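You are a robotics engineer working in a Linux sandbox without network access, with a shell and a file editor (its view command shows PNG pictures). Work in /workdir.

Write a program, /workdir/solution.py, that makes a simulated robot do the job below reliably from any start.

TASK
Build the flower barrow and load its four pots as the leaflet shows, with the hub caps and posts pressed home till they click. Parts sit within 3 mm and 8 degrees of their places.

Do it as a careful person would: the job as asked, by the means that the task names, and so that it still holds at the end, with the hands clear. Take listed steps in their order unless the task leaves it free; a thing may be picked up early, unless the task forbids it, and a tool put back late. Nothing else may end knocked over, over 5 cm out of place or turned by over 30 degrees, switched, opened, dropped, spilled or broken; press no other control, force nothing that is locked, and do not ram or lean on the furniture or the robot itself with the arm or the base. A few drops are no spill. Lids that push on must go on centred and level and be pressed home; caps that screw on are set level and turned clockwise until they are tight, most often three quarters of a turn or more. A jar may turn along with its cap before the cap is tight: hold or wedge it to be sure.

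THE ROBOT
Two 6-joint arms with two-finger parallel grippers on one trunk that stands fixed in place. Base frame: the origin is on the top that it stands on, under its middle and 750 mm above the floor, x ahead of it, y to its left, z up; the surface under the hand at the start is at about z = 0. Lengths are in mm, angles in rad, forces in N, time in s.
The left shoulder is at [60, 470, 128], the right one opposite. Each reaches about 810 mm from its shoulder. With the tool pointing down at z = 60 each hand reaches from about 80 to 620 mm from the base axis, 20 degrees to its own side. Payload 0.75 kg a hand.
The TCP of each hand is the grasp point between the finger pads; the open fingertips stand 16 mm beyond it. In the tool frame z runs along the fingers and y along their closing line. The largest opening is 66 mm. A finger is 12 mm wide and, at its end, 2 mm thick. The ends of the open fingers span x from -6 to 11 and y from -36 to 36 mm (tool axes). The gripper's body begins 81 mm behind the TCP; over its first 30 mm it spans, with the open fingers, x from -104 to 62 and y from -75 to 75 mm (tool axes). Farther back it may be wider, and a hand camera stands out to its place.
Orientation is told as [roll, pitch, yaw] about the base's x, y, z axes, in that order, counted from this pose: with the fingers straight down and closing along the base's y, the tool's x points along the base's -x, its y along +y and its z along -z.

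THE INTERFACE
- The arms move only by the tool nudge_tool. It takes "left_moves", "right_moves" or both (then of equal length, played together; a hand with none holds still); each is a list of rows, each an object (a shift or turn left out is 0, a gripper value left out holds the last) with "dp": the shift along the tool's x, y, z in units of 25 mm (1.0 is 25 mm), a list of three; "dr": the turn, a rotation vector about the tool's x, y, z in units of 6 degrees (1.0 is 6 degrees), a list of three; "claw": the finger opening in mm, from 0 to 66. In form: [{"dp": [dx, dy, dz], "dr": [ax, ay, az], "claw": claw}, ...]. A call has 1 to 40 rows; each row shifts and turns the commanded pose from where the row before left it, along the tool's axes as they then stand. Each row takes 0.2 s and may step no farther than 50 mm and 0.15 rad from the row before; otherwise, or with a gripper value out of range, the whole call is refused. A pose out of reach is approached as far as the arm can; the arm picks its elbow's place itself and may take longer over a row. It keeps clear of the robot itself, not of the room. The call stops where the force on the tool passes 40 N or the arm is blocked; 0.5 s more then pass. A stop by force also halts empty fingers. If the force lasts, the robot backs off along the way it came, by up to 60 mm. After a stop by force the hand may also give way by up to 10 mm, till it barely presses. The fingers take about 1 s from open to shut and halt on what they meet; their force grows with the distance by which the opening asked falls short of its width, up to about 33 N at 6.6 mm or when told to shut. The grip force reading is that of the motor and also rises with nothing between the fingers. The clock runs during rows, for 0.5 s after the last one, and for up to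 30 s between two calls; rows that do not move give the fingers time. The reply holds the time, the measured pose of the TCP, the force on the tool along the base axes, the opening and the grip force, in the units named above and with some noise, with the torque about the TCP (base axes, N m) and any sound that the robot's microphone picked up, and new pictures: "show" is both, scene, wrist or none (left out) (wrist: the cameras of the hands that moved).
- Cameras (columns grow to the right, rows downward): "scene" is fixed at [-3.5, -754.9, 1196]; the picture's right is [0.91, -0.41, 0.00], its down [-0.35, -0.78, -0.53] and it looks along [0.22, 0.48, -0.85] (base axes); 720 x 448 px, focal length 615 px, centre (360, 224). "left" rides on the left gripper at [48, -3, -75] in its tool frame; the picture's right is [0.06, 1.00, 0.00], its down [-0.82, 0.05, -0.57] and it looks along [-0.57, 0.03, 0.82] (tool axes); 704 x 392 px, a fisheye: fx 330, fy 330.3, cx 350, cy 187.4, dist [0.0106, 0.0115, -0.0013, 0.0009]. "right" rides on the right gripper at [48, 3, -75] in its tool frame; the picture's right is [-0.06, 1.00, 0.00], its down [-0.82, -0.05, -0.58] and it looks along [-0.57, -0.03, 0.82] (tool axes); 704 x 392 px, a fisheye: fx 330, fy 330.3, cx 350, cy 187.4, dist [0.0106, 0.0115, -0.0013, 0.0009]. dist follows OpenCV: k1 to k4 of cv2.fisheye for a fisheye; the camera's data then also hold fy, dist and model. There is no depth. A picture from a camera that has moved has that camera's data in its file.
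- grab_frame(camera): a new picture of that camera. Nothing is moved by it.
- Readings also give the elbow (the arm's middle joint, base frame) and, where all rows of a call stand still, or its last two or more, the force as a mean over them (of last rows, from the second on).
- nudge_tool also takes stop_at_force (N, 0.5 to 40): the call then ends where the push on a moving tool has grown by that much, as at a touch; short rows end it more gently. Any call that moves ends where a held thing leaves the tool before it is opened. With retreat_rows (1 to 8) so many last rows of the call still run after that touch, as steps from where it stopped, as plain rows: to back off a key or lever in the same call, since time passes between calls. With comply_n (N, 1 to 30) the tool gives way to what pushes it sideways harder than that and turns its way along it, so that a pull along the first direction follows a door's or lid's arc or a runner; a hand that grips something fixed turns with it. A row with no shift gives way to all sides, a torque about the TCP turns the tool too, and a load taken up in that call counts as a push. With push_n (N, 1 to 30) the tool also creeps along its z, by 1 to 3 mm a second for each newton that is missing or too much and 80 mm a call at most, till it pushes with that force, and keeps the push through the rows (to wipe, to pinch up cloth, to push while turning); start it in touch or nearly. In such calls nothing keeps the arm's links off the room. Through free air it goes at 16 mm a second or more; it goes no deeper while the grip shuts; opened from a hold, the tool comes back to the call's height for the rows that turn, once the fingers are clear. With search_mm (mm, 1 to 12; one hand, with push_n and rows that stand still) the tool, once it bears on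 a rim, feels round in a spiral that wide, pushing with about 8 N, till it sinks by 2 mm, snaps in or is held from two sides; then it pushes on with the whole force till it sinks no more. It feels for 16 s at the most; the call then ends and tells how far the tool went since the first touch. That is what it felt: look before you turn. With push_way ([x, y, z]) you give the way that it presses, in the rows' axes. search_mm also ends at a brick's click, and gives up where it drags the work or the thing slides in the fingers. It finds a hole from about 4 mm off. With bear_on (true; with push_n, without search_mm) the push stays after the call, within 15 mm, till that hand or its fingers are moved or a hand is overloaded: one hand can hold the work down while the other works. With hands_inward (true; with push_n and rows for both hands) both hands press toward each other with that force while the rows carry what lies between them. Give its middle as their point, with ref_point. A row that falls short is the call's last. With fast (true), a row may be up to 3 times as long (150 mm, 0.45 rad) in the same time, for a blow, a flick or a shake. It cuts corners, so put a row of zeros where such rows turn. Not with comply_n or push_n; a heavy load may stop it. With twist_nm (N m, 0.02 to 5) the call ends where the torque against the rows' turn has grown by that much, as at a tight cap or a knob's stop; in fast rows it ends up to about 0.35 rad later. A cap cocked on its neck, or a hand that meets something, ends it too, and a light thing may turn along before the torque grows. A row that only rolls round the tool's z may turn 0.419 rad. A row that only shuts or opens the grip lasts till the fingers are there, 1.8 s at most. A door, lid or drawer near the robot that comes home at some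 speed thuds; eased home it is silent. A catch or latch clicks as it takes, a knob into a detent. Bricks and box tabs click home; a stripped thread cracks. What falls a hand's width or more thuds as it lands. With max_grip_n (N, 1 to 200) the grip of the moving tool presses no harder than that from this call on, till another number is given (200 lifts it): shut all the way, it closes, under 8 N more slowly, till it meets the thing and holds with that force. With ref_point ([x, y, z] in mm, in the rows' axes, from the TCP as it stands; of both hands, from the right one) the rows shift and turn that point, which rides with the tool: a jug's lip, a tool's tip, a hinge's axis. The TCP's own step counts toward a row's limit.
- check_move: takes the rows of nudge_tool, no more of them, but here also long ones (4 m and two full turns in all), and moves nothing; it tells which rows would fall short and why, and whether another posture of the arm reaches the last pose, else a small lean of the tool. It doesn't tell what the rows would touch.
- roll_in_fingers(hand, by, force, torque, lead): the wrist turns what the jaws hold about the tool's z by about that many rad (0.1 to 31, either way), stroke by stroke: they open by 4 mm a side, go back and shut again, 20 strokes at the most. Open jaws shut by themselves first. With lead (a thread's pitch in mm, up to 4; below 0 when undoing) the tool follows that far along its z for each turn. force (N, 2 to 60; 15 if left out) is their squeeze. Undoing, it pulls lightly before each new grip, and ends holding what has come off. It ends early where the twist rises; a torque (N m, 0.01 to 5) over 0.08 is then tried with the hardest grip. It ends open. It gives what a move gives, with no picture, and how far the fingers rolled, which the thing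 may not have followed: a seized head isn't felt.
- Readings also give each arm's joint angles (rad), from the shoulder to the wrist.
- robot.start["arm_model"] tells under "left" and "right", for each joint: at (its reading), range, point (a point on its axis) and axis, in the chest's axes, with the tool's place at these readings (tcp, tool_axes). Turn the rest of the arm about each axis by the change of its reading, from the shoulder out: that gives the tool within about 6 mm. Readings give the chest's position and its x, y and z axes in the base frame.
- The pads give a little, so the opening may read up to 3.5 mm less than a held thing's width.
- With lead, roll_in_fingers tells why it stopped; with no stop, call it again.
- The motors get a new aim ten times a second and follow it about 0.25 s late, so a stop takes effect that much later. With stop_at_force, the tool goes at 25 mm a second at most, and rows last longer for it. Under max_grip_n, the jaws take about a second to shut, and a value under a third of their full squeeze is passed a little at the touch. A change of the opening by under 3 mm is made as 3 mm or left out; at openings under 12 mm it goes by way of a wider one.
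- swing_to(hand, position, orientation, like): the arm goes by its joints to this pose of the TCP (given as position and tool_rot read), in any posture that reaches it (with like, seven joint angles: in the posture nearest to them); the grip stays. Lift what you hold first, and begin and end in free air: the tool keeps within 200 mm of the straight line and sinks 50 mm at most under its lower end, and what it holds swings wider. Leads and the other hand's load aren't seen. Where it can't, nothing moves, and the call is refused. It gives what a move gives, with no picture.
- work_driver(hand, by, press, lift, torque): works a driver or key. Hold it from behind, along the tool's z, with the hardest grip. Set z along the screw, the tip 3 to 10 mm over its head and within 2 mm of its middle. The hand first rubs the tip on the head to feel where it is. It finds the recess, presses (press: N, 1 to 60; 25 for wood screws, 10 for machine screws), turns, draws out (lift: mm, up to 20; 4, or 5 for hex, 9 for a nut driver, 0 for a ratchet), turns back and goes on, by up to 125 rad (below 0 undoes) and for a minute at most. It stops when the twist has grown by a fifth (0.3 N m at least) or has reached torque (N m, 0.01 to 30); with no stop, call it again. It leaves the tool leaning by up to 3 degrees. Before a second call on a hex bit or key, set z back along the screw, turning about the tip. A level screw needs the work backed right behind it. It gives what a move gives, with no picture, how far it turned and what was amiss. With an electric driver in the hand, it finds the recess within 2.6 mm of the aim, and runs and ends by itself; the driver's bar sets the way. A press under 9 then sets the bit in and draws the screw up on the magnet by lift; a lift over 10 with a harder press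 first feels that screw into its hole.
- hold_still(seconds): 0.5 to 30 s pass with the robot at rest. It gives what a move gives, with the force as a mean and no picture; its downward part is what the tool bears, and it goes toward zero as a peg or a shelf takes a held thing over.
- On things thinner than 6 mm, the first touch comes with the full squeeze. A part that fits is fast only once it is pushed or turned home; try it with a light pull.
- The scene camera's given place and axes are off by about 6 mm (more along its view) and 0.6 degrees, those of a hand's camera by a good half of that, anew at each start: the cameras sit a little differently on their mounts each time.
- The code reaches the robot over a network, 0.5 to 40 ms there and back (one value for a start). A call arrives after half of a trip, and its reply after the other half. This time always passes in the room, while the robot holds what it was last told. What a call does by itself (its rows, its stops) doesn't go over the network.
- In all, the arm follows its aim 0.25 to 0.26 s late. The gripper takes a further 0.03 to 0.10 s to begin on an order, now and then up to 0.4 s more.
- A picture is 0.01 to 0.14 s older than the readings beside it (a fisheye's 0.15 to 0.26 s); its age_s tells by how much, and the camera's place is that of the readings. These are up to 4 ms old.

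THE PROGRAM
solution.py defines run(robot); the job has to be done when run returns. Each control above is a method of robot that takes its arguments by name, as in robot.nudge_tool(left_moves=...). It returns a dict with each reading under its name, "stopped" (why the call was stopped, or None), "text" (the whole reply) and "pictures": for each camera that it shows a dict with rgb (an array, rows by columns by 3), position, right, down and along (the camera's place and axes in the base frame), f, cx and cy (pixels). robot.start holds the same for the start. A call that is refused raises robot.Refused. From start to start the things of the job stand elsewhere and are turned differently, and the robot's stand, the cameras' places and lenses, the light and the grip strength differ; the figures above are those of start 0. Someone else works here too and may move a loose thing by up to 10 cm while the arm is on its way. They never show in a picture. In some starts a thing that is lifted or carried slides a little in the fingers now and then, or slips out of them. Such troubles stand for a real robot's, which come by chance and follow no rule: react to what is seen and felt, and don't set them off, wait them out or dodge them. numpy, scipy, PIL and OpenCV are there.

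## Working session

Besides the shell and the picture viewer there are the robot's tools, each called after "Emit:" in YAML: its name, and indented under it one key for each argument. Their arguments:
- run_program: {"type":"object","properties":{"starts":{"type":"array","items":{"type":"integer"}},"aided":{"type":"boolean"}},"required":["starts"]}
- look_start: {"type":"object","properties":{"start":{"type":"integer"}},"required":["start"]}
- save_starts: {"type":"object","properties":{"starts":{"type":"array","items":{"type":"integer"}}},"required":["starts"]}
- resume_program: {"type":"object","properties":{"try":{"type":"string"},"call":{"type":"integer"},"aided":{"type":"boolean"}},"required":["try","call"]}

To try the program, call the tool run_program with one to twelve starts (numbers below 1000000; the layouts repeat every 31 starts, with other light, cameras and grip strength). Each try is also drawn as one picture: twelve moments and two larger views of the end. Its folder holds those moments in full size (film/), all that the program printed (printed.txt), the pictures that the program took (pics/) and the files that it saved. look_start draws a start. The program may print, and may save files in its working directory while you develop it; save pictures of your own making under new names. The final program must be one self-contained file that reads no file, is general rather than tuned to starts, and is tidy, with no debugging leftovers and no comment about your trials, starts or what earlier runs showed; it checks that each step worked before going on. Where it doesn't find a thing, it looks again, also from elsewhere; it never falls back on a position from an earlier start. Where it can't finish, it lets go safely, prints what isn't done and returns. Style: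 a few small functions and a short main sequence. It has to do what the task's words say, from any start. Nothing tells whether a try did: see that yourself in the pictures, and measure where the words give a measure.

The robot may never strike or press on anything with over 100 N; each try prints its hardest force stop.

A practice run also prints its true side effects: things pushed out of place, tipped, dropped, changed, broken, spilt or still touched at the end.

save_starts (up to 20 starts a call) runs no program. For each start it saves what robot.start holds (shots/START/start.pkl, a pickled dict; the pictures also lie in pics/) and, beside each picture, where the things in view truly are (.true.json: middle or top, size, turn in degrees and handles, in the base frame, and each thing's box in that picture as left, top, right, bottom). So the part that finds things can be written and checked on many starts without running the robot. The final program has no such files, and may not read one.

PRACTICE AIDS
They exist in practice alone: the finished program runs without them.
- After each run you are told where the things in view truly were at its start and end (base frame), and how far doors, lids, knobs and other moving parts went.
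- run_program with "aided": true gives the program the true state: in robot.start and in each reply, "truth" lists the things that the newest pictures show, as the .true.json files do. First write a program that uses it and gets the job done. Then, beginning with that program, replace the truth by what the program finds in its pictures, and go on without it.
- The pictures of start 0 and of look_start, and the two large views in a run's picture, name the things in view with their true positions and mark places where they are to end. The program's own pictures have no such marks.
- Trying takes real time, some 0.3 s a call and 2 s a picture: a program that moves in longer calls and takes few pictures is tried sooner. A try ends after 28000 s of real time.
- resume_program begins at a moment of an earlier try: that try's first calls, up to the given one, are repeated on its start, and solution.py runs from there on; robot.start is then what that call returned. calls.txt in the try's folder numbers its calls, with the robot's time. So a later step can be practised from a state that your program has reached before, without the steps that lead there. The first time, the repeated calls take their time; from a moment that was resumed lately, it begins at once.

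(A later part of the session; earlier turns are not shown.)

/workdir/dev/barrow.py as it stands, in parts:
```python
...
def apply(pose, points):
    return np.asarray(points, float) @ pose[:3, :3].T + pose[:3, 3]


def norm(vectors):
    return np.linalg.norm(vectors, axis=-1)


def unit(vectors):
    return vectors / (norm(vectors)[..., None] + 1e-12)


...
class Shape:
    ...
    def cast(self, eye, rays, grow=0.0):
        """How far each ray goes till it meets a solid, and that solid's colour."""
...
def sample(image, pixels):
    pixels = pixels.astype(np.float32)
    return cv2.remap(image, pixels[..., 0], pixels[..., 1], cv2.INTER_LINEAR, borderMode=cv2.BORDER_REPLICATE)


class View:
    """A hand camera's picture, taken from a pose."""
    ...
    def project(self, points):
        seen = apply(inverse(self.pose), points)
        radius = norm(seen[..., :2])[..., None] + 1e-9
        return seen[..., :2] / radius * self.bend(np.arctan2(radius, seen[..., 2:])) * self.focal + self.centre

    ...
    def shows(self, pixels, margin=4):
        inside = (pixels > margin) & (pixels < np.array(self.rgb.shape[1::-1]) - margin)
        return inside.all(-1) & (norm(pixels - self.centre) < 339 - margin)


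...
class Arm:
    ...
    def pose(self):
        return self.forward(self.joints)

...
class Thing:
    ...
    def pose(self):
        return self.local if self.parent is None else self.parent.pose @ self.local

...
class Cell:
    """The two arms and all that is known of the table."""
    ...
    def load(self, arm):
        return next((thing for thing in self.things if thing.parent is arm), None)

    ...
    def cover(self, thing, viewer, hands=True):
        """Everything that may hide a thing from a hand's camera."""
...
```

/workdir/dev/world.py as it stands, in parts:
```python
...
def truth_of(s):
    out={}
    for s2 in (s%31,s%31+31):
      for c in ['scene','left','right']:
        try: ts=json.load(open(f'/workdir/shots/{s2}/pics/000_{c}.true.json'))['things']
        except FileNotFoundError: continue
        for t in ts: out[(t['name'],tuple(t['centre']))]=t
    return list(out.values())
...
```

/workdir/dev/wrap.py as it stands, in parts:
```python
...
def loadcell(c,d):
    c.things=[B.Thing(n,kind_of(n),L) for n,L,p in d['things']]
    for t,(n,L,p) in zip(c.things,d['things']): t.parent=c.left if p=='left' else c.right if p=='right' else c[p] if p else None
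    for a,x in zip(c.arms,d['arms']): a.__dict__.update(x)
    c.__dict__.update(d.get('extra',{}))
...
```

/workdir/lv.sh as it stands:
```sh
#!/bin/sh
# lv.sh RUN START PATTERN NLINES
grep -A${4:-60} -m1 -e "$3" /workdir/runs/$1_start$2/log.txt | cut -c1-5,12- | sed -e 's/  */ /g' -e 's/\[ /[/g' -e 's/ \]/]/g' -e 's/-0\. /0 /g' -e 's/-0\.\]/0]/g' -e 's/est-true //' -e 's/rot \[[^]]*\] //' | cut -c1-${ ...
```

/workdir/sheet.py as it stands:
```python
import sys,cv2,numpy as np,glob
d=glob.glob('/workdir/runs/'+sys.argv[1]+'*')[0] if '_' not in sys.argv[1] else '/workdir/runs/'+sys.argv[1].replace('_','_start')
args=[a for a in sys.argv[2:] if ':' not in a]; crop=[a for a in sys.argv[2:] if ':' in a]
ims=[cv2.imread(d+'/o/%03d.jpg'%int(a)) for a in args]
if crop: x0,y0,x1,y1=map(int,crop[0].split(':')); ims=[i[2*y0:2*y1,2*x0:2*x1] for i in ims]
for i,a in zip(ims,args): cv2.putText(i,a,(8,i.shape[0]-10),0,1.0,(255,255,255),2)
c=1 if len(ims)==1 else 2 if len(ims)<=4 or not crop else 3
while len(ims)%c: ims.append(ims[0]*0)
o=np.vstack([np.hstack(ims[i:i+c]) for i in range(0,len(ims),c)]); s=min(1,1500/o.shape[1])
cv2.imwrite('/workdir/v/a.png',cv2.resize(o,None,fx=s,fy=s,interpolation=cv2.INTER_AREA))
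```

View /workdir/start0/pics/000_scene.png

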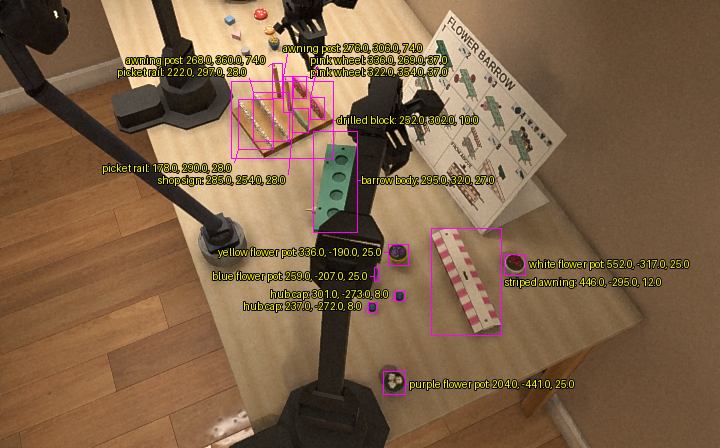

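```bash
cd /workdir; ./lv.sh 011 11 "JOB rail 1" 75 170
```

```text
 179 === JOB rail 1 real 407s cpu 13s
 179 pick_up left rail 1 [48.1 0 29.4] 6
 180 claw l 66 -> 66.0 F [1.6 -2.8 -0.3]
 181 move l 24 to [196.7 319.6 100.3] err [0.5 -1.4 3.2] F [1.4 -2.9 0.6] w 66.0 
 182 LOOK #54 left
 182 search block q 0.71 n 125 moved [-0.2 -1.6 -2.4 0 -1.4 0.1] [[-1. 1.4 -2.4] yaw 0.1 tilt 1.4/0]
 182 search rail 1 q 0.73 n 416 moved [0.2 0.4 0.4 0.4 0.1 -0.1] [[-0.5 1.3 -1.8] yaw -0.0 tilt 1.3/0]
 183 claw l 20 -> 20.0 F [1.7 -2.7 0.6]
 184 move l 5 to [208.5 337.5 59.5] err [-0.8 0.1 1.2] F [-0.2 -0.2 1.6] w 20.0 
 185 move l 2 to [209.4 338.7 37.1] err [0.2 0.4 0.8] F [-0.2 -0.1 2.4] w 20.0 
 186 claw l 0 -> 4.0 F [-0.7 -0.6 5.1]
 187 move l 4 to [210. 339.3 51.8] err [-0.9 0.2 -1.3] F [0.2 -0.8 -2.8] w 4.0 
 188 move l 3 to [209. 339.6 75.5] err [-0.3 0.9 -1.7] F [-0.1 -0.6 -3.] w 4.0 
 188 insert left rail 1 body [0. -32. 54.]
 189 move l 24 to [350.7 16.7 123.7] err [-0.3 0.4 -6.3] F [-2.9 4.6 -1.2] w 4.0 
 190 LOOK #55 left
 190 sight_load rail 1 q 0.74 n 307 moved [-1.7 -0.3 -1.9 -1.1 -5.2 0] [[-2.8 -9.6 -0.5] yaw -0.1 tilt 5.9/3]
 190 search body q 0.89 n 76 moved [0.4 -0.3 0.2 0. 0 0.] [[-3.7 -1.6 0.2] yaw -0.3 tilt 0.0/0]
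 190 -> look True offsets [-1.2 0.1 48.8] [-0.5 -0.3 35.6]
 190 peck 7 [0 0]
 191 move l 3 to [350.8 20.4 82.1] err [1.2 0. -0.8] F [3.4 -5.2 0.1] w 4.0 
 192 LOOK #56 left
 192 sight_load rail 1 q 0.73 n 302 moved [0.7 -0.2 0.7 -0.2 -0.2 0] [[-2.5 -9.3 1.4] yaw -0.4 tilt 0.6/3]
 192 search body q 0.91 n 63 moved [-0.1 -0.3 -0.3 0 0 -0.1] [[-3.4 -1.7 -0.1] yaw -0.3 tilt 0.0/0]
 192 -> look True offsets [0.9 -1.2 12.6] [0.9 -1.1 12.]
 193 move l 1 to [351.1 19.6 79.4] err [0.5 0.5 1.7] F [-0.4 1.4 5.3] w 4.0 
 194 move l 1 to [351.1 19.6 79.4] err [0.4 0.3 1.6] F [0.4 1.4 6.8] w 4.0 
 195 move l 5 to [351.1 19.6 74.9] err [0.1 -1.2 4.9] F [2.3 -2.8 19.4] w 4.0 push [0. 0. -7.]
 195 offsets [-1.4 -0.1 10.8] [-1.4 -0.1 11.9]
 196 move l 13 to [351.1 19.6 74.9] err [-1.2 0.4 4.9] F [1.4 -1.8 7.2] w 4.0 push [0. 0. -7.]
 196 offsets [0.4 1.1 10.8] [0.4 1. 11.4]
 197 LOOK #57 left
 197 sight_load rail 1 q 0.73 n 298 moved [0.9 -0.2 -2.2 -0.2 -3. 0.1] [[-2.6 -9.9 0.9] yaw -0.2 tilt 3.0/1]
 197 search body q 0.94 n 58 moved [-0.3 0.4 -0.1 0 0. 0.1] [[-3.8 -2. -0.2] yaw -0.3 tilt 0.0/0]
 197 -> look True offsets [2.3 0.7 12.2] [2.4 0.4 5.5]
 198 move l 1 to [350.5 19.3 81.4] err [-0.4 -1. -0.5] F [3.2 -4.5 0.9] w 4.0 
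 198 -> peck False offsets [-1. 0.6 12.5] [-1. 0.3 12.6]
 198 peck 7 [0.3 0]
 199 LOOK #58 left
 199 sight_load rail 1 q 0.72 n 344 moved [0.9 -0.3 -3.6 -1.5 -1.7 0] [[-2.3 -9.7 -1.9] yaw -0.2 tilt 2.0/3]
 199 search body q 0.89 n 50 moved [0.1 0.1 0. 0. 0. 0.] [[-3.9 -1.8 -0.2] yaw -0.3 tilt 0.1/0]
 199 -> look True offsets [0 0.1 10.9] [0. 0 7.2]
 200 move l 1 to [350.5 19.4 80.9] err [-0.6 -1.5 0.6] F [3.1 -4.9 0.8] w 4.0 
 201 move l 1 to [350.5 19.4 80.9] err [-0.7 0.3 0.6] F [2.6 -4.2 0.2] w 4.0 
 202 move l 5 to [350.5 19.4 76.4] err [-0.9 -0.9 3.5] F [2. -5.4 13.] w 4.0 push [0. 0 -7.]
 202 offsets [-0.8 0.9 9.4] [-0.8 1.2 10.4]
 203 move l 13 to [350.5 19.4 76.4] err [-0.5 -0.4 2.4] F [-1.7 2.2 11.7] w 4.0 push [0. 0 -7.]
 203 offsets [-0.2 0.6 8.3] [-0.2 0.2 9.]
 204 LOOK #59 left
 204 sight_load rail 1 q 0.76 n 365 moved [0.2 0.2 0.1 0.2 -0.4 -0.3] [[-2.4 -9.3 0.9] yaw -0.3 tilt 0.4/3]
 204 search body q 0.91 n 48 moved [-0.1 -0.1 -0.5 -0.1 0.1 0.1] [[-3.9 -1.8 -0.8] yaw -0.1 tilt 0.2/0]
 204 -> look True offsets [-0.1 0.3 9.5] [-0.1 0.7 9.1]
 205 move l 1 to [350.3 19.5 82.3] err [-0.4 -1.5 -2.2] F [0.2 -0.3 -1.9] w 4.0 
 205 -> peck False offsets [-1.1 0.6 10.8] [-1.1 1.2 10.7]
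 205 peck 7 [0.6 -0.3]
 206 move l 1 to [350.5 19.8 81.3] err [1.3 -0.4 -2.] F [3.5 -4.6 0.1] w 4.0 
 207 move l 1 to [350.5 19.8 81.3] err [-1. -0.1 -1.7] F [1.7 -1.5 -1.6] w 4.0 
 208 LOOK #60 left
 208 sight_load rail 1 q 0.73 n 345 moved [0.5 0.1 -0.1 0.1 -1.1 0] [[-2.7 -9.3 0.9] yaw -0.1 tilt 1.1/3]
 208 search body q 0.89 n 47 moved [-0.3 0 0.2 0. 0. 0.] [[-3.9 -2.1 -0.5] yaw -0.1 tilt 0.2/0]
 208 -> look True offsets [1.4 0.7 11.6] [1.5 0.7 8.6]
 209 move l 1 to [350.6 19.4 79.2] err [-0.2 0.5 0.5] F [3.4 -4.8 -0.2] w 4.0 
 210 move l 5 to [350.6 19.4 74.7] err [0.2 -0.5 4.2] F [1.1 -1.4 18.] w 4.0 push [0. 0 -7.]
 210 offsets [-0.1 -0.5 10.1] [-0.1 -0.8 11.]
 211 move l 13 to [350.6 19.4 74.7] err [0.1 0.4 4.1] F [-2.8 4. 11.8] w 4.0 push [0. 0 -7.]
 211 offsets [0.8 -0.4 10.1] [0.8 -1.1 10.8]
 212 LOOK #61 left
 212 sight_load rail 1 q 0.73 n 345 moved [1.4 -0.1 -0.5 -0.4 -1.3 -0.1] [[-2.2 -8.3 1.7] yaw 0.1 tilt 1.0/3]
 212 search body q 0.91 n 53 moved [0.1 0.2 0. 0. 0 0.] [[-4.1 -2. -0.5] yaw -0.1 tilt 0.2/0]
 212 -> look True offsets [2.2 -1. 11.1] [2.3 -1.4 8.8]
 213 move l 1 to [350.4 18.4 81.] err [1.2 -0.3 -0.2] F [0.4 -0.6 -1.5] w 4.0 
 213 -> peck False offsets [0.2 -1.3 12.8] [0.2 -1.4 13.]
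 214 move l 2 to [350.1 17.8 119.] err [0.6 0.8 -0.5] F [-0.2 0.1 -2.2] w 4.0 
 215 LOOK #62 left
 215 sight_load rail 1 q 0.71 n 311 moved [-0.1 0.4 -2.8 0.7 -2.1 -0.1] [[-1.9 -8.8 1.9] yaw -0.3 tilt 1.4/3]
 215 search body q 0.88 n 84 moved [0.3 -0.4 0.3 0.1 -0.1 -0.2] [[-3.6 -1.8 -0.2] yaw -0.3 tilt 0.1/0]
```

```bash
cd /workdir; for s in 0 29; do echo == $s; grep -n -e JOB -e TROUBLE -e '!!' runs/011_start$s/log.txt | cut -c1-200; done
```

```text
== 0
106:  66  197.8 === JOB wheel 1 real 184s cpu 11s
373: 198  417.2   TROUBLE the wheel 1 didn't go in
405: 220  485.2 === JOB wheel 1 real 670s cpu 38s
430: 235  517.9     !! stopped in row 2 (left hand): the force on the tool passed its limit at 43 N (the readings are from after the stop); the commanded pose is now the measured one stops so far: 1, 
432: 235  517.9   TROUBLE the left arm was stopped in row 2 (left hand): the force on the tool passed its limit at 43 N (the readings are from after the stop); the commanded pose is now the measured o
456: 251  572.4       TROUBLE the fingers didn't close on the body
457: 251  572.4     TROUBLE the fingers didn't close on the body
458: 251  572.4   TROUBLE the fingers didn't close on the body
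490: 273  627.7 === JOB wheel 1 real 835s cpu 71s
496:    B.build(cell,B.JOBS[:4] if s in (0,10,14,29) else B.JOBS[4:10] if s in (4,6,11,19) else B.JOBS[10:])
502:    log('=== JOB',j.name,'real %.0fs cpu %.0fs'%(time.time()-S.t0,time.process_time())); r=_job(cell,j,*a); S.done.append(j.name); return r
== 29
87:  52  179.5 === JOB wheel 1 real 152s cpu 10s
121:  73  227.1     !! stopped in row 4 (left hand): the force on the tool passed its limit at 47 N (the readings are from after the stop); the commanded pose is now the measured one stops so far: 1, 
123:  73  227.1   TROUBLE the left arm was stopped in row 4 (left hand): the force on the tool passed its limit at 47 N (the readings are from after the stop); the commanded pose is now the measured o
135:  80  247.2 === JOB wheel 1 real 247s cpu 17s
159:  94  285.6     !! stopped in row 5 (left hand): the force on the tool passed its limit at 43 N (the readings are from after the stop); the commanded pose is now the measured one stops so far: 2, 
161:  94  285.6   TROUBLE the left arm was stopped in row 5 (left hand): the force on the tool passed its limit at 43 N (the readings are from after the stop); the commanded pose is now the measured o
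173: 101  304.5 === JOB wheel 1 real 330s cpu 25s
190: 111  337.3     !! stopped in row 5 (left hand): the force on the tool passed its limit at 48 N (the readings are from after the stop); the commanded pose is now the measured one stops so far: 3, 
192: 111  337.3   TROUBLE the left arm was stopped in row 5 (left hand): the force on the tool passed its limit at 48 N (the readings are from after the stop); the commanded pose is now the measured o
204: 118  356.3 === JOB wheel 1 real 419s cpu 33s
221: 128  388.0     !! stopped in row 6 (left hand): the force on the tool passed its limit at 43 N (the readings are from after the stop); the commanded pose is now the measured one stops so far: 4, 
223: 128  388.0   TROUBLE the left arm was stopped in row 6 (left hand): the force on the tool passed its limit at 43 N (the readings are from after the stop); the commanded pose is now the measured o
229:    B.build(cell,B.JOBS[:4] if s in (0,10,14,29) else B.JOBS[4:10] if s in (4,6,11,19) else B.JOBS[10:])
235:    log('=== JOB',j.name,'real %.0fs cpu %.0fs'%(time.time()-S.t0,time.process_time())); r=_job(cell,j,*a); S.done.append(j.name); return r
```

```bash
cd /workdir; python sheet.py 011_11 54 55 56 59; ./lv.sh 011 0 "JOB wheel 1" 62 170
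```

```text
 66 === JOB wheel 1 real 184s cpu 11s
 66 pick_up left wheel 1 [3.5 31. 0] 8
 67 claw l 66 -> 65.9 F [-0.4 1.3 -2.1]
 68 move l 10 to [333.7 284.6 122.] err [-0.9 -1.8 1.5] F [2.7 -2.1 0.4] w 65.9 
 69 LOOK #22 left
 69 search block q 0.89 n 49 moved [3. 3. -0.2 0 0.2 0] [[3.5 -2.6 -0.2] yaw -0.0 tilt 0.2/0]
 69 search wheel 1 q 0.70 n 119 moved [0 -0.2 0.2 0.3 0.3 0.] [[3.5 -2.9 -0.6] yaw 0.2 tilt 90.3/90]
 70 claw l 22 -> 21.6 F [1.3 -1.3 -0.4]
 71 move l 5 to [339.4 266. 78.9] err [3. -0.5 3.2] F [0.6 -0.6 1.8] w 21.6 
 72 move l 1 to [339.4 266. 78.9] err [1.2 -0.2 0.7] F [2.8 -2.1 0.3] w 21.6 
 73 move l 2 to [339.5 266. 56.4] err [0.2 -0.4 1.3] F [0.6 -0.2 1.5] w 21.6 
 74 claw l 0 -> 7.1 F [0.9 -0.7 4.9]
 75 move l 4 to [339.3 265.5 70.8] err [0.5 -0.2 -1.3] F [1.1 -0.2 -1.8] w 7.1 
 76 move l 3 to [339.8 265.3 94.5] err [0.8 -0.3 -0.8] F [-0.3 -0.1 -2.4] w 7.1 
 76 steady right [58.5 0. 67.8] 16
 77 move r 14 to [298.5 -27.4 129.4] err [-2.3 2.4 -2.] F [-4.3 -4.7 -1.5] w 65.9 
 78 LOOK #23 right
 78 search body q 0.80 n 234 moved [-0.6 0.5 0.1 0.1 0.1 -0.5] [[4.6 -1.4 0.1] yaw -0.1 tilt 0.1/0]
 79 claw r 0 -> 0.0 F [-2.2 -3.4 -0.7]
 80 move r 6 to [277.6 -22. 68.1] err [-1.9 -0.6 -2.7] F [1.1 1.2 1.3] w 0.0 
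 81 move r 1 to [277.6 -22. 68.1] err [2.9 0.1 -0.1] F [-0.3 -0.4 -1.8] w 0.0 
 82 move r 5 to [277.6 -22. 60.1] err [-0.2 -0.5 2.2] F [3.9 2.7 21.1] w 0.0 push [0 0 -16.]
 82 insert left wheel 1 body [-55. 56.3 30.]
 83 move l 12 to [197. 84.1 85.4] err [-2.5 -0.9 0.3] F [-1.1 3.4 -0.9] w 7.1 
 84 LOOK #24 left
 84 sight_load wheel 1 q 0.96 n 130 moved [-0.6 1. -0.1 0.5 0.3 -0.7] [[4.4 -3.5 0.5] yaw 0.4 tilt 90.7/91]
 84 search body q 0.83 n 218 moved [0.5 -2.2 -0.6 -0.4 -0.2 0.5] [[4.5 -3.2 -0.5] yaw 0.4 tilt 0.5/0]
 84 -> look True offsets [1.1 37.8 25.3]
 84 peck 7 [0 0]
 85 move l 4 to [194.6 78.1 48.1] err [-0.1 0.6 0.1] F [0. 0 6.4] w 7.1 
 86 LOOK #25 left
 86 sight_load wheel 1 q 0.87 n 125 moved [-0.2 0.3 0. 0. -0.2 -0.3] [[3.7 -2.7 0.1] yaw 0.1 tilt 90.7/90]
 86 search body q 0.82 n 166 moved [-0.5 -0.2 0.1 0. 0.2 -0.2] [[4.1 -3.4 -0.4] yaw 0.2 tilt 0.4/0]
 86 -> look True offsets [-0.2 0. 21.5]
 87 move l 5 to [193. 72.3 48.2] err [-0.2 -2.4 4.5] F [-0.9 6.8 -2.9] w 7.1 push [-1.8 -6.8 0.]
 87 offsets [-0.5 4.5 12.4]
 88 LOOK #26 left
 88 sight_load wheel 1 q 0.84 n 120 moved [-0.6 0.7 0.2 -0.2 0 -0.8] [[4.3 -2.9 0.7] yaw 0.3 tilt 90.7/90]
 88 search body q 0.78 n 141 moved [-0.3 -2.3 0 0.1 0.1 1.5] [[3.4 -3. -0.5] yaw -0.3 tilt 0.3/0]
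 88 -> look True offsets [-3.2 5.3 15.9]
 89 move l 3 to [191.3 75.8 47.7] err [1.9 0.5 0.4] F [1.2 -4.6 1.1] w 7.1 
 89 -> peck False offsets [-1.7 0.4 22.8]
 89 peck 7 [0 0]
 90 move l 1 to [191.1 74.8 47.7] err [1.6 1.1 0.6] F [-1.1 3.9 -0.7] w 7.1 
 91 move l 1 to [191.1 74.8 47.7] err [0.7 0.3 0.5] F [2.3 -3. 1.4] w 7.1 
 92 LOOK #27 left
 92 sight_load wheel 1 q 0.87 n 123 moved [-0.3 0.4 -0.1 0.1 0.1 -0.5] [[5.1 -3.1 1.2] yaw -0.1 tilt 90.2/90]
 92 search body q 0.79 n 160 moved [-0.3 -0.4 -0.3 0 0.2 0] [[4.1 -3.4 -0.8] yaw -0.4 tilt 0.4/0]
 92 -> look True offsets [-0.8 1. 21.7]
 93 move l 1 to [190.4 73.2 47.2] err [1.8 0.4 1.3] F [-1.3 5.3 2.5] w 7.1 
 94 move l 1 to [190.4 73.2 47.2] err [1.3 -0.1 1.1] F [-0.1 5.2 4.4] w 7.1 
 95 move l 1 to [190.4 73.2 47.2] err [1.3 -0.7 1.] F [1.8 1. 15.9] w 7.1 
 96 move l 1 to [190.4 73.2 47.2] err [1.1 -0.5 0.9] F [2.6 -0.4 12.7] w 7.1 
 97 move l 5 to [189.4 68.8 47.3] err [-2.1 -3.4 3.3] F [-0.1 5.3 -7.3] w 7.1 push [-1.6 -6.8 0.]
 97 offsets [1.2 3.3 10.9]
 98 LOOK #28 left
 98 sight_load wheel 1 q 0.78 n 110 moved [-0.8 0.9 0.2 -0.4 0.3 -1.1] [[5.8 -3.8 1.5] yaw 0.6 tilt 90.8/90]
 98 search body q 0.73 n 134 moved [-0.6 -2.7 0.1 -0.1 0.1 1.9] [[4.1 -3.1 -0.7] yaw -0.4 tilt 0.6/0]
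 98 -> look True offsets [-2.1 4.1 14.8]
 99 move l 3 to [186.4 71.9 46.5] err [-0.9 0 0.6] F [1.6 -4.6 0.] w 7.1 
 99 -> peck False offsets [0.9 0.6 21.8]
 99 peck 7 [0 0]
 100 LOOK #29 left
```

View /workdir/v/a.png

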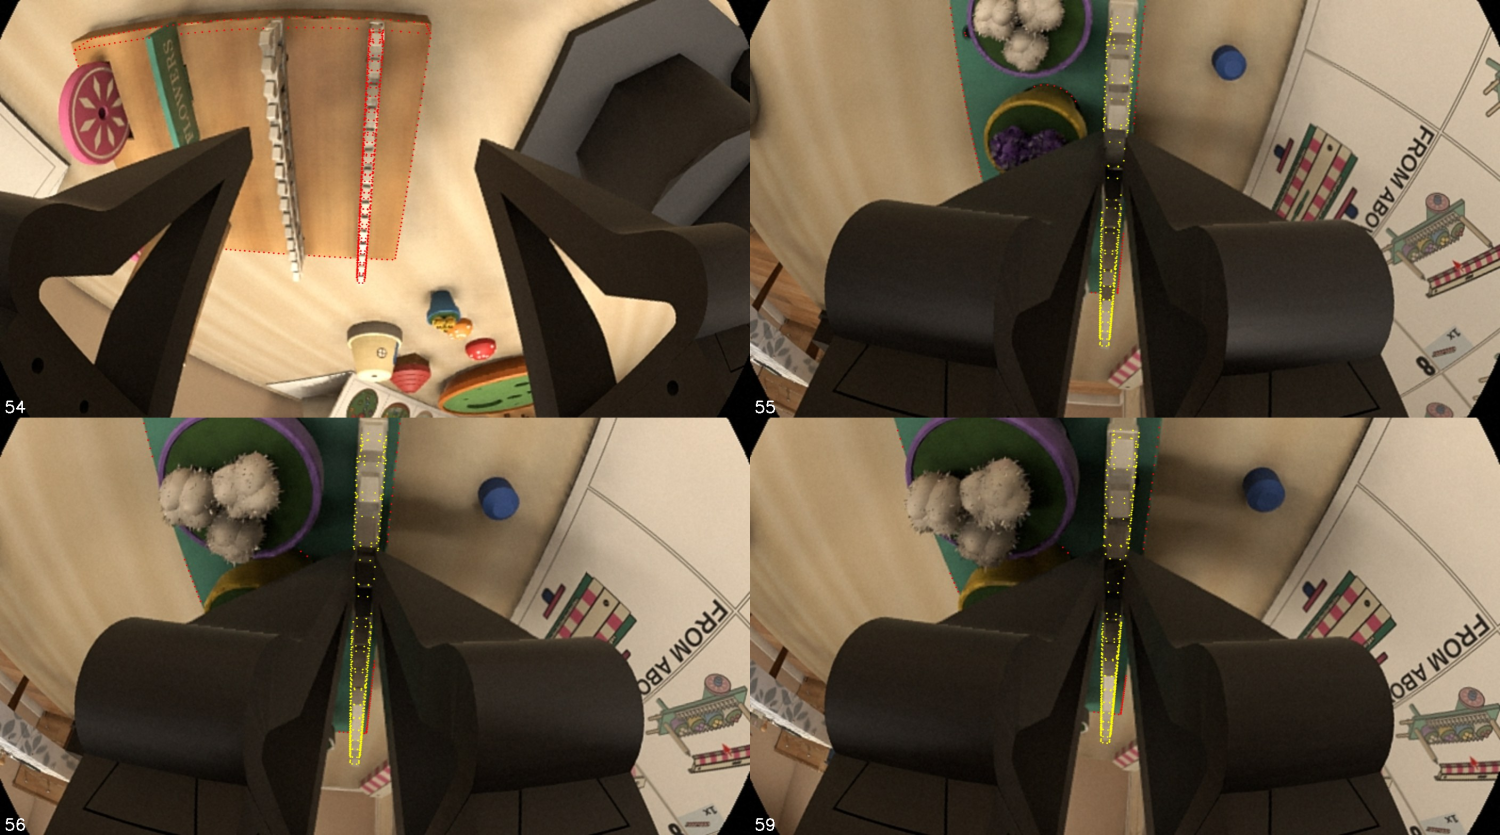

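```bash
cd /workdir; cat > sv.py <<'E'
import sys,cv2,numpy as np
# sv.py run_start:n ... -> montage of raw overlays, 3 columns
ims=[]
for a in sys.argv[1:]:
    r,n=a.split(':'); i=cv2.imread('/workdir/runs/%s/o/%03d.jpg'%(r.replace('_','_start'),int(n))); i=cv2.resize(i,(640,356),interpolation=cv2.INTER_AREA); cv2.putText(i,a,(4,350),0,.6,(255,255,255),1); ims.append(i)
c=3 if len(ims)>4 else 2
while len(ims)%c: ims.append(ims[0]*0)
cv2.imwrite('/workdir/v/a.png',np.vstack([np.hstack(ims[i:i+c]) for i in range(0,len(ims),c)]))
E
python sv.py 011_0:3 011_4:3 011_6:3 011_7:3 011_8:4 011_10:4 011_11:4 011_14:4 011_16:3 011_19:3 011_21:5 011_29:5; grep -h -B3 -A6 "left the tool" runs/011_start*/log.txt | cut -c1-330
```

```text
  66  217.6   move r 1 to [349.3  -4.9  66.7] err [-0.9 -0.5 -3.7] rot [ 0.3 -0.   0.1] F [ 2.   3.  -0.9] w 0.0 
  67  219.8   move r 5 to [349.3  -4.9  58.7] err [-0.2 -0.8 -0.3] rot [-0.  -0.1  0.3] F [ 3.5  3.4 17.7] w 0.0 push [ -0.  -0. -16.]
  67  219.8 insert left wheel 1 body [-55.   56.3  30. ]
  68  224.4   !! stopped in row 19 (left hand): the held thing left the tool; the commanded pose is now the measured one stopped in row 19 (left hand): the held thing left the tool; the commanded pose is now the measured one
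  68  224.4   move l 18 to [198.3  65.9  85.6] err [6.7 4.4 1.3] rot [-0.   0.3  6.5] F [0.5 0.4 0.3] w 0.0 
  68  224.4   TROUBLE the left arm was stopped in row 19 (left hand): the held thing left the tool; the commanded pose is now the measured one
  68  224.4 recover wheel 1
  69  226.4   move l 4 to [205.   70.4 126.9] err [-0.2 -0.8  7.8] rot [ 0.6 -0.5  0.1] F [ 0.5  0.2 -1.7] w 0.0 
  70  228.3   claw l 66 -> 66.0 F [ 0.8 -2.5 -0.4]
  71  230.2   move r 4 to [349.1  -5.7  98.5] err [ 4.5  6.5 33.6] rot [-3.7  2.1 -1.1] F [-0.6 -0.4 -2.1] w 0.0 
  72  232.2   claw r 66 -> 65.6 F [ 0.3  0.8 -1.3]
  73  235.9   move l 12 to [246.5 420.  279. ] err [-2.4  0.8  1.8] rot [ 1.2 -0.4  0.1] F [ 2.3 -0.7  1.5] w 66.0 
--
    ~~~~~~~~~^^^^^^^^^^^^^^^^^
  File "/workdir/dev/barrow.py", line 536, in send
    raise Trouble(f"the {self.name} arm was {reply['stopped']}")
barrow.Trouble: the left arm was stopped in row 19 (left hand): the held thing left the tool; the commanded pose is now the measured one

During handling of the above exception, another exception occurred:

Traceback (most recent call last):
  File "/workdir/dev/wrap.py", line 134, in guarded
    try: f(Proxy(robot)); res='END'
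--
 103  246.4        offsets [-1.3 -2.   0.5]
 104  248.0     move l 2 to [381.2   1.9 117.8] err [-2.8  1.3 -6.8] rot [-0.5  0.7  0.3] F [ 3.5 -6.8 15.4] w 10.4 push [ -0.1   0.1 -25. ]
 104  248.0        offsets [-1.8 -5.  -6.8]
 105  249.2     !! stopped in row 4 (left hand): the held thing left the tool; the commanded pose is now the measured one stopped in row 4 (left hand): the held thing left the tool; the commanded pose is now the measured one
 105  249.2     move l 1 to [381.2   1.9 117.8] err [-10.6  10.1 -46.2] rot [-3.   5.1  1. ] F [ 0.5 -1.9  6.1] w 0.0 push [ -0.1   0.1 -30. ]
 105  249.2   TROUBLE the left arm was stopped in row 4 (left hand): the held thing left the tool; the commanded pose is now the measured one
 105  249.2 recover post 2
 106  251.1   move l 4 to [370.7  12.  111.6] err [-0.   0.6  9.6] rot [ 0.6 -0.8 -0.2] F [ 0.3 -0.1 -2. ] w 0.0 
 107  253.0   claw l 66 -> 65.9 F [ 1.1 -2.2 -0.9]
 108  254.9   move r 4 to [ 247.3 -419.6  319.5] err [-0.7 -0.7 -2.3] rot [0.1 0.  0.1] F [-1.8 -0.6 -2.5] w 0.0 
 109  256.8   claw r 66 -> 65.9 F [-1.4 -0.5 -1.8]
 110  261.0   move l 15 to [246.5 420.  279. ] err [-2.2  2.2  0.8] rot [ 1.4 -1.4 -0.2] F [ 1.9 -0.2  1.8] w 65.9 
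```

View /workdir/v/a.png

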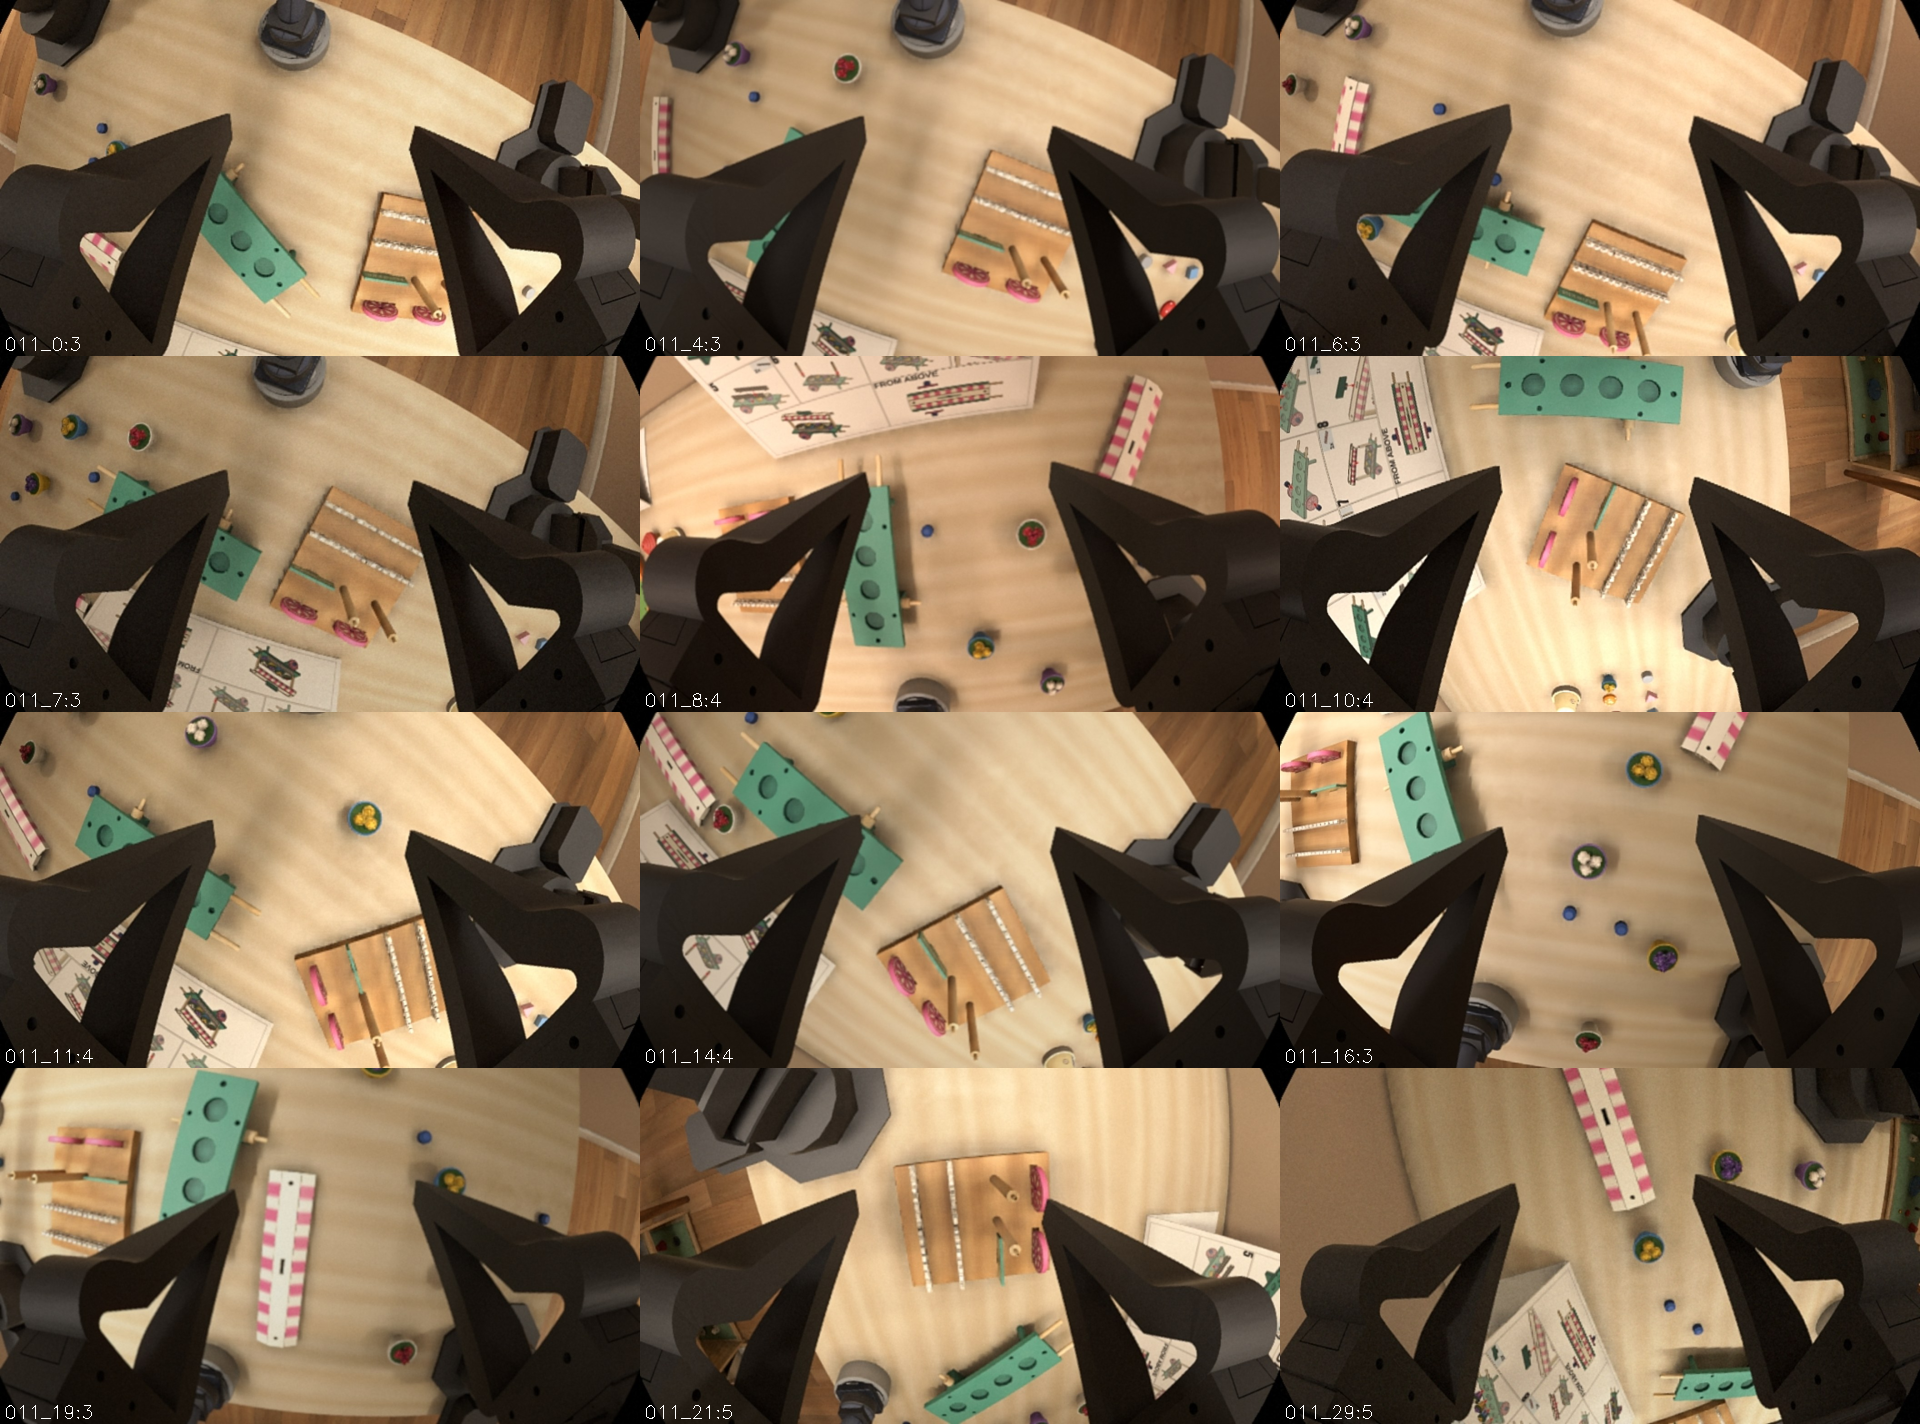

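```bash
cd /workdir; cat > dev/leaf.py <<'E'
import json,cv2,numpy as np,pickle,sys
import barrow as B, world
out=[]
for s in range(31):
    L=None
    try: ts=json.load(open(f'/workdir/shots/{s}/pics/000_scene.true.json'))['things']
    except: continue
    L=[t for t in world.truth_of(s) if 'leaflet' in t['name']]
    if L: print(s,L[0]['centre'],L[0]['yaw'],end=' | ')
    im=cv2.imread(f'/workdir/shots/{s}/pics/000_scene.png')
    out.append(im[0:220,370:600])
    cv2.putText(out[-1],str(s),(4,215),0,.6,(255,255,255),1)
cv2.imwrite('/workdir/v/a.png',cv2.resize(np.vstack([np.hstack(out[i:i+4]) for i in range(0,12,4)]),None,fx=2,fy=2,interpolation=cv2.INTER_CUBIC))
E
cd dev; python leaf.py; python - <<'E'
import pickle
d=pickle.load(open('/workdir/runs/011_start8/o/004.pkl','rb')); print(); print(d['truth'][:3])
E
```

```text
7 [492.0, 41.0, 133.0] -87.0 | 12 [551.0, 22.0, 133.0] -90.0 | 17 [560.0, 95.0, 133.0] -92.0 | 27 [571.0, -14.0, 133.0] -90.0 | 
[{'name': 'barrow body', 'centre': [292.0, 15.0, 27.0], 'size': [282.0, 80.0, 54.0], 'yaw': -7.0, 'tilt': 0, 'foot_top_z': [0.0, 54.0]}, {'name': 'pink wheel', 'centre': [389.0, 269.0, 37.0], 'size': [58.0, 58.0, 8.0], 'yaw': -94.0, 'tilt': 90, 'foot_top_z': [5.0, 69.0]}, {'name': 'picket rail', 'centre': [234.0, 238.0, 28.0], 'size': [170.0, 6.0, 32.0], 'yaw': -94.0, 'tilt': 0, 'foot_top_z': [12.0, 45.0]}]
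```

View /workdir/v/a.png

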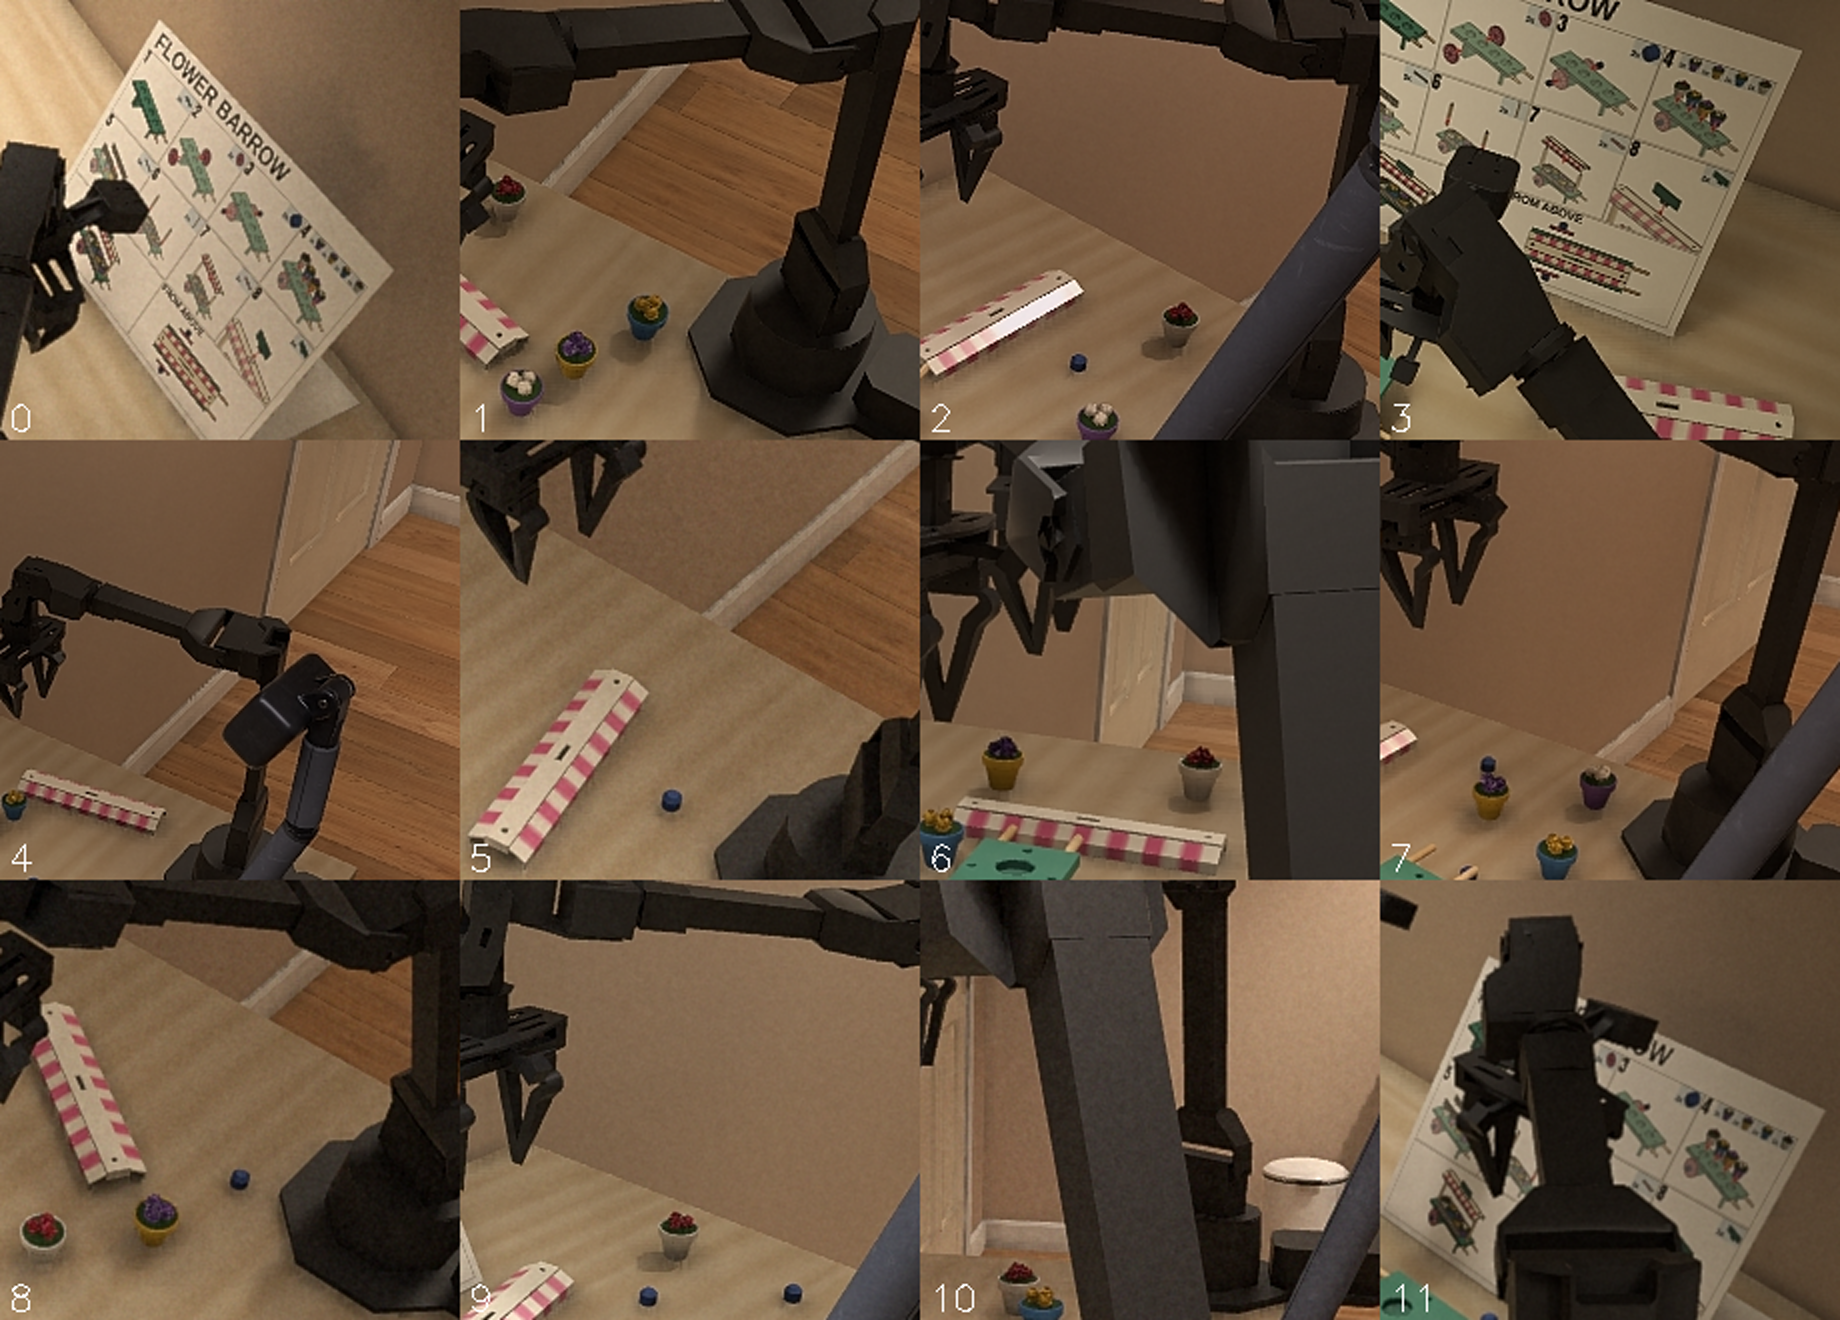

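```bash
cd /workdir/dev; cat > pk.py <<'E'
import pickle,glob,cv2,numpy as np
import barrow as B, wrap
class R: pass
_start=pickle.load(open('/workdir/shots/0/start.pkl','rb'))
def load(f):
    d=pickle.load(open(f,'rb')); pic=dict(d['pic']); pic['rgb']=cv2.imdecode(pic['rgb'],1)
    r=R(); r.start=_start; cell=B.Cell(r); wrap.loadcell(cell,d['cell'])
    arm=cell.left if d['arm']=='left' else cell.right
    view=B.View(pic,d['pose']); view.picture=pic
    for a in cell.arms: a.view=view
    return cell,arm,view,d
def path(run,start,n): return '/workdir/runs/%s_start%s/o/%03d.pkl'%(run,start,n)
E
cat > leaf2.py <<'E'
from pk import *
out=[]
for s in (0,4,6,7,8,10,11,14,16,19,21,29):
    best=(1e9,)
    last=load(sorted(glob.glob(f'/workdir/runs/011_start{s}/o/*.pkl'))[10])[0]['leaflet'].pose
    u,v=np.meshgrid(np.linspace(-80,-230,450),np.linspace(.95,.5,400))
    P=B.apply(last,np.dstack([135*v,u,265*v]))
    for f in sorted(glob.glob(f'/workdir/runs/011_start{s}/o/*.pkl')):
        cell,arm,view,d=load(f); c=P[150:251:100,150:301:150].reshape(-1,3); px=view.project(c); e=view.pose[:3,3]
        if view.shows(px,10).all() and (cell.cover(cell['leaflet'],arm).cast(e,B.unit(c-e))[0]>B.norm(c-e)).all():
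            sc=1/abs(np.linalg.det(np.array([px[1]-px[0],px[2]-px[0]])))
            if sc<best[0]: best=(sc,B.sample(view.rgb,view.project(P)))
    if len(best)>1:
        im=best[1]; im=np.clip(im/np.percentile(im,90,axis=(0,1))*230,0,255).astype(np.uint8)[...,::-1].copy(); cv2.putText(im,str(s),(4,390),0,1,(0,0,255),2); out.append(im)
while len(out)%4: out.append(out[0]*0)
cv2.imwrite('/workdir/v/a.png',np.vstack([np.hstack(out[i:i+4]) for i in range(0,len(out),4)]))
E
python leaf2.py
```

```text
(no output)
```

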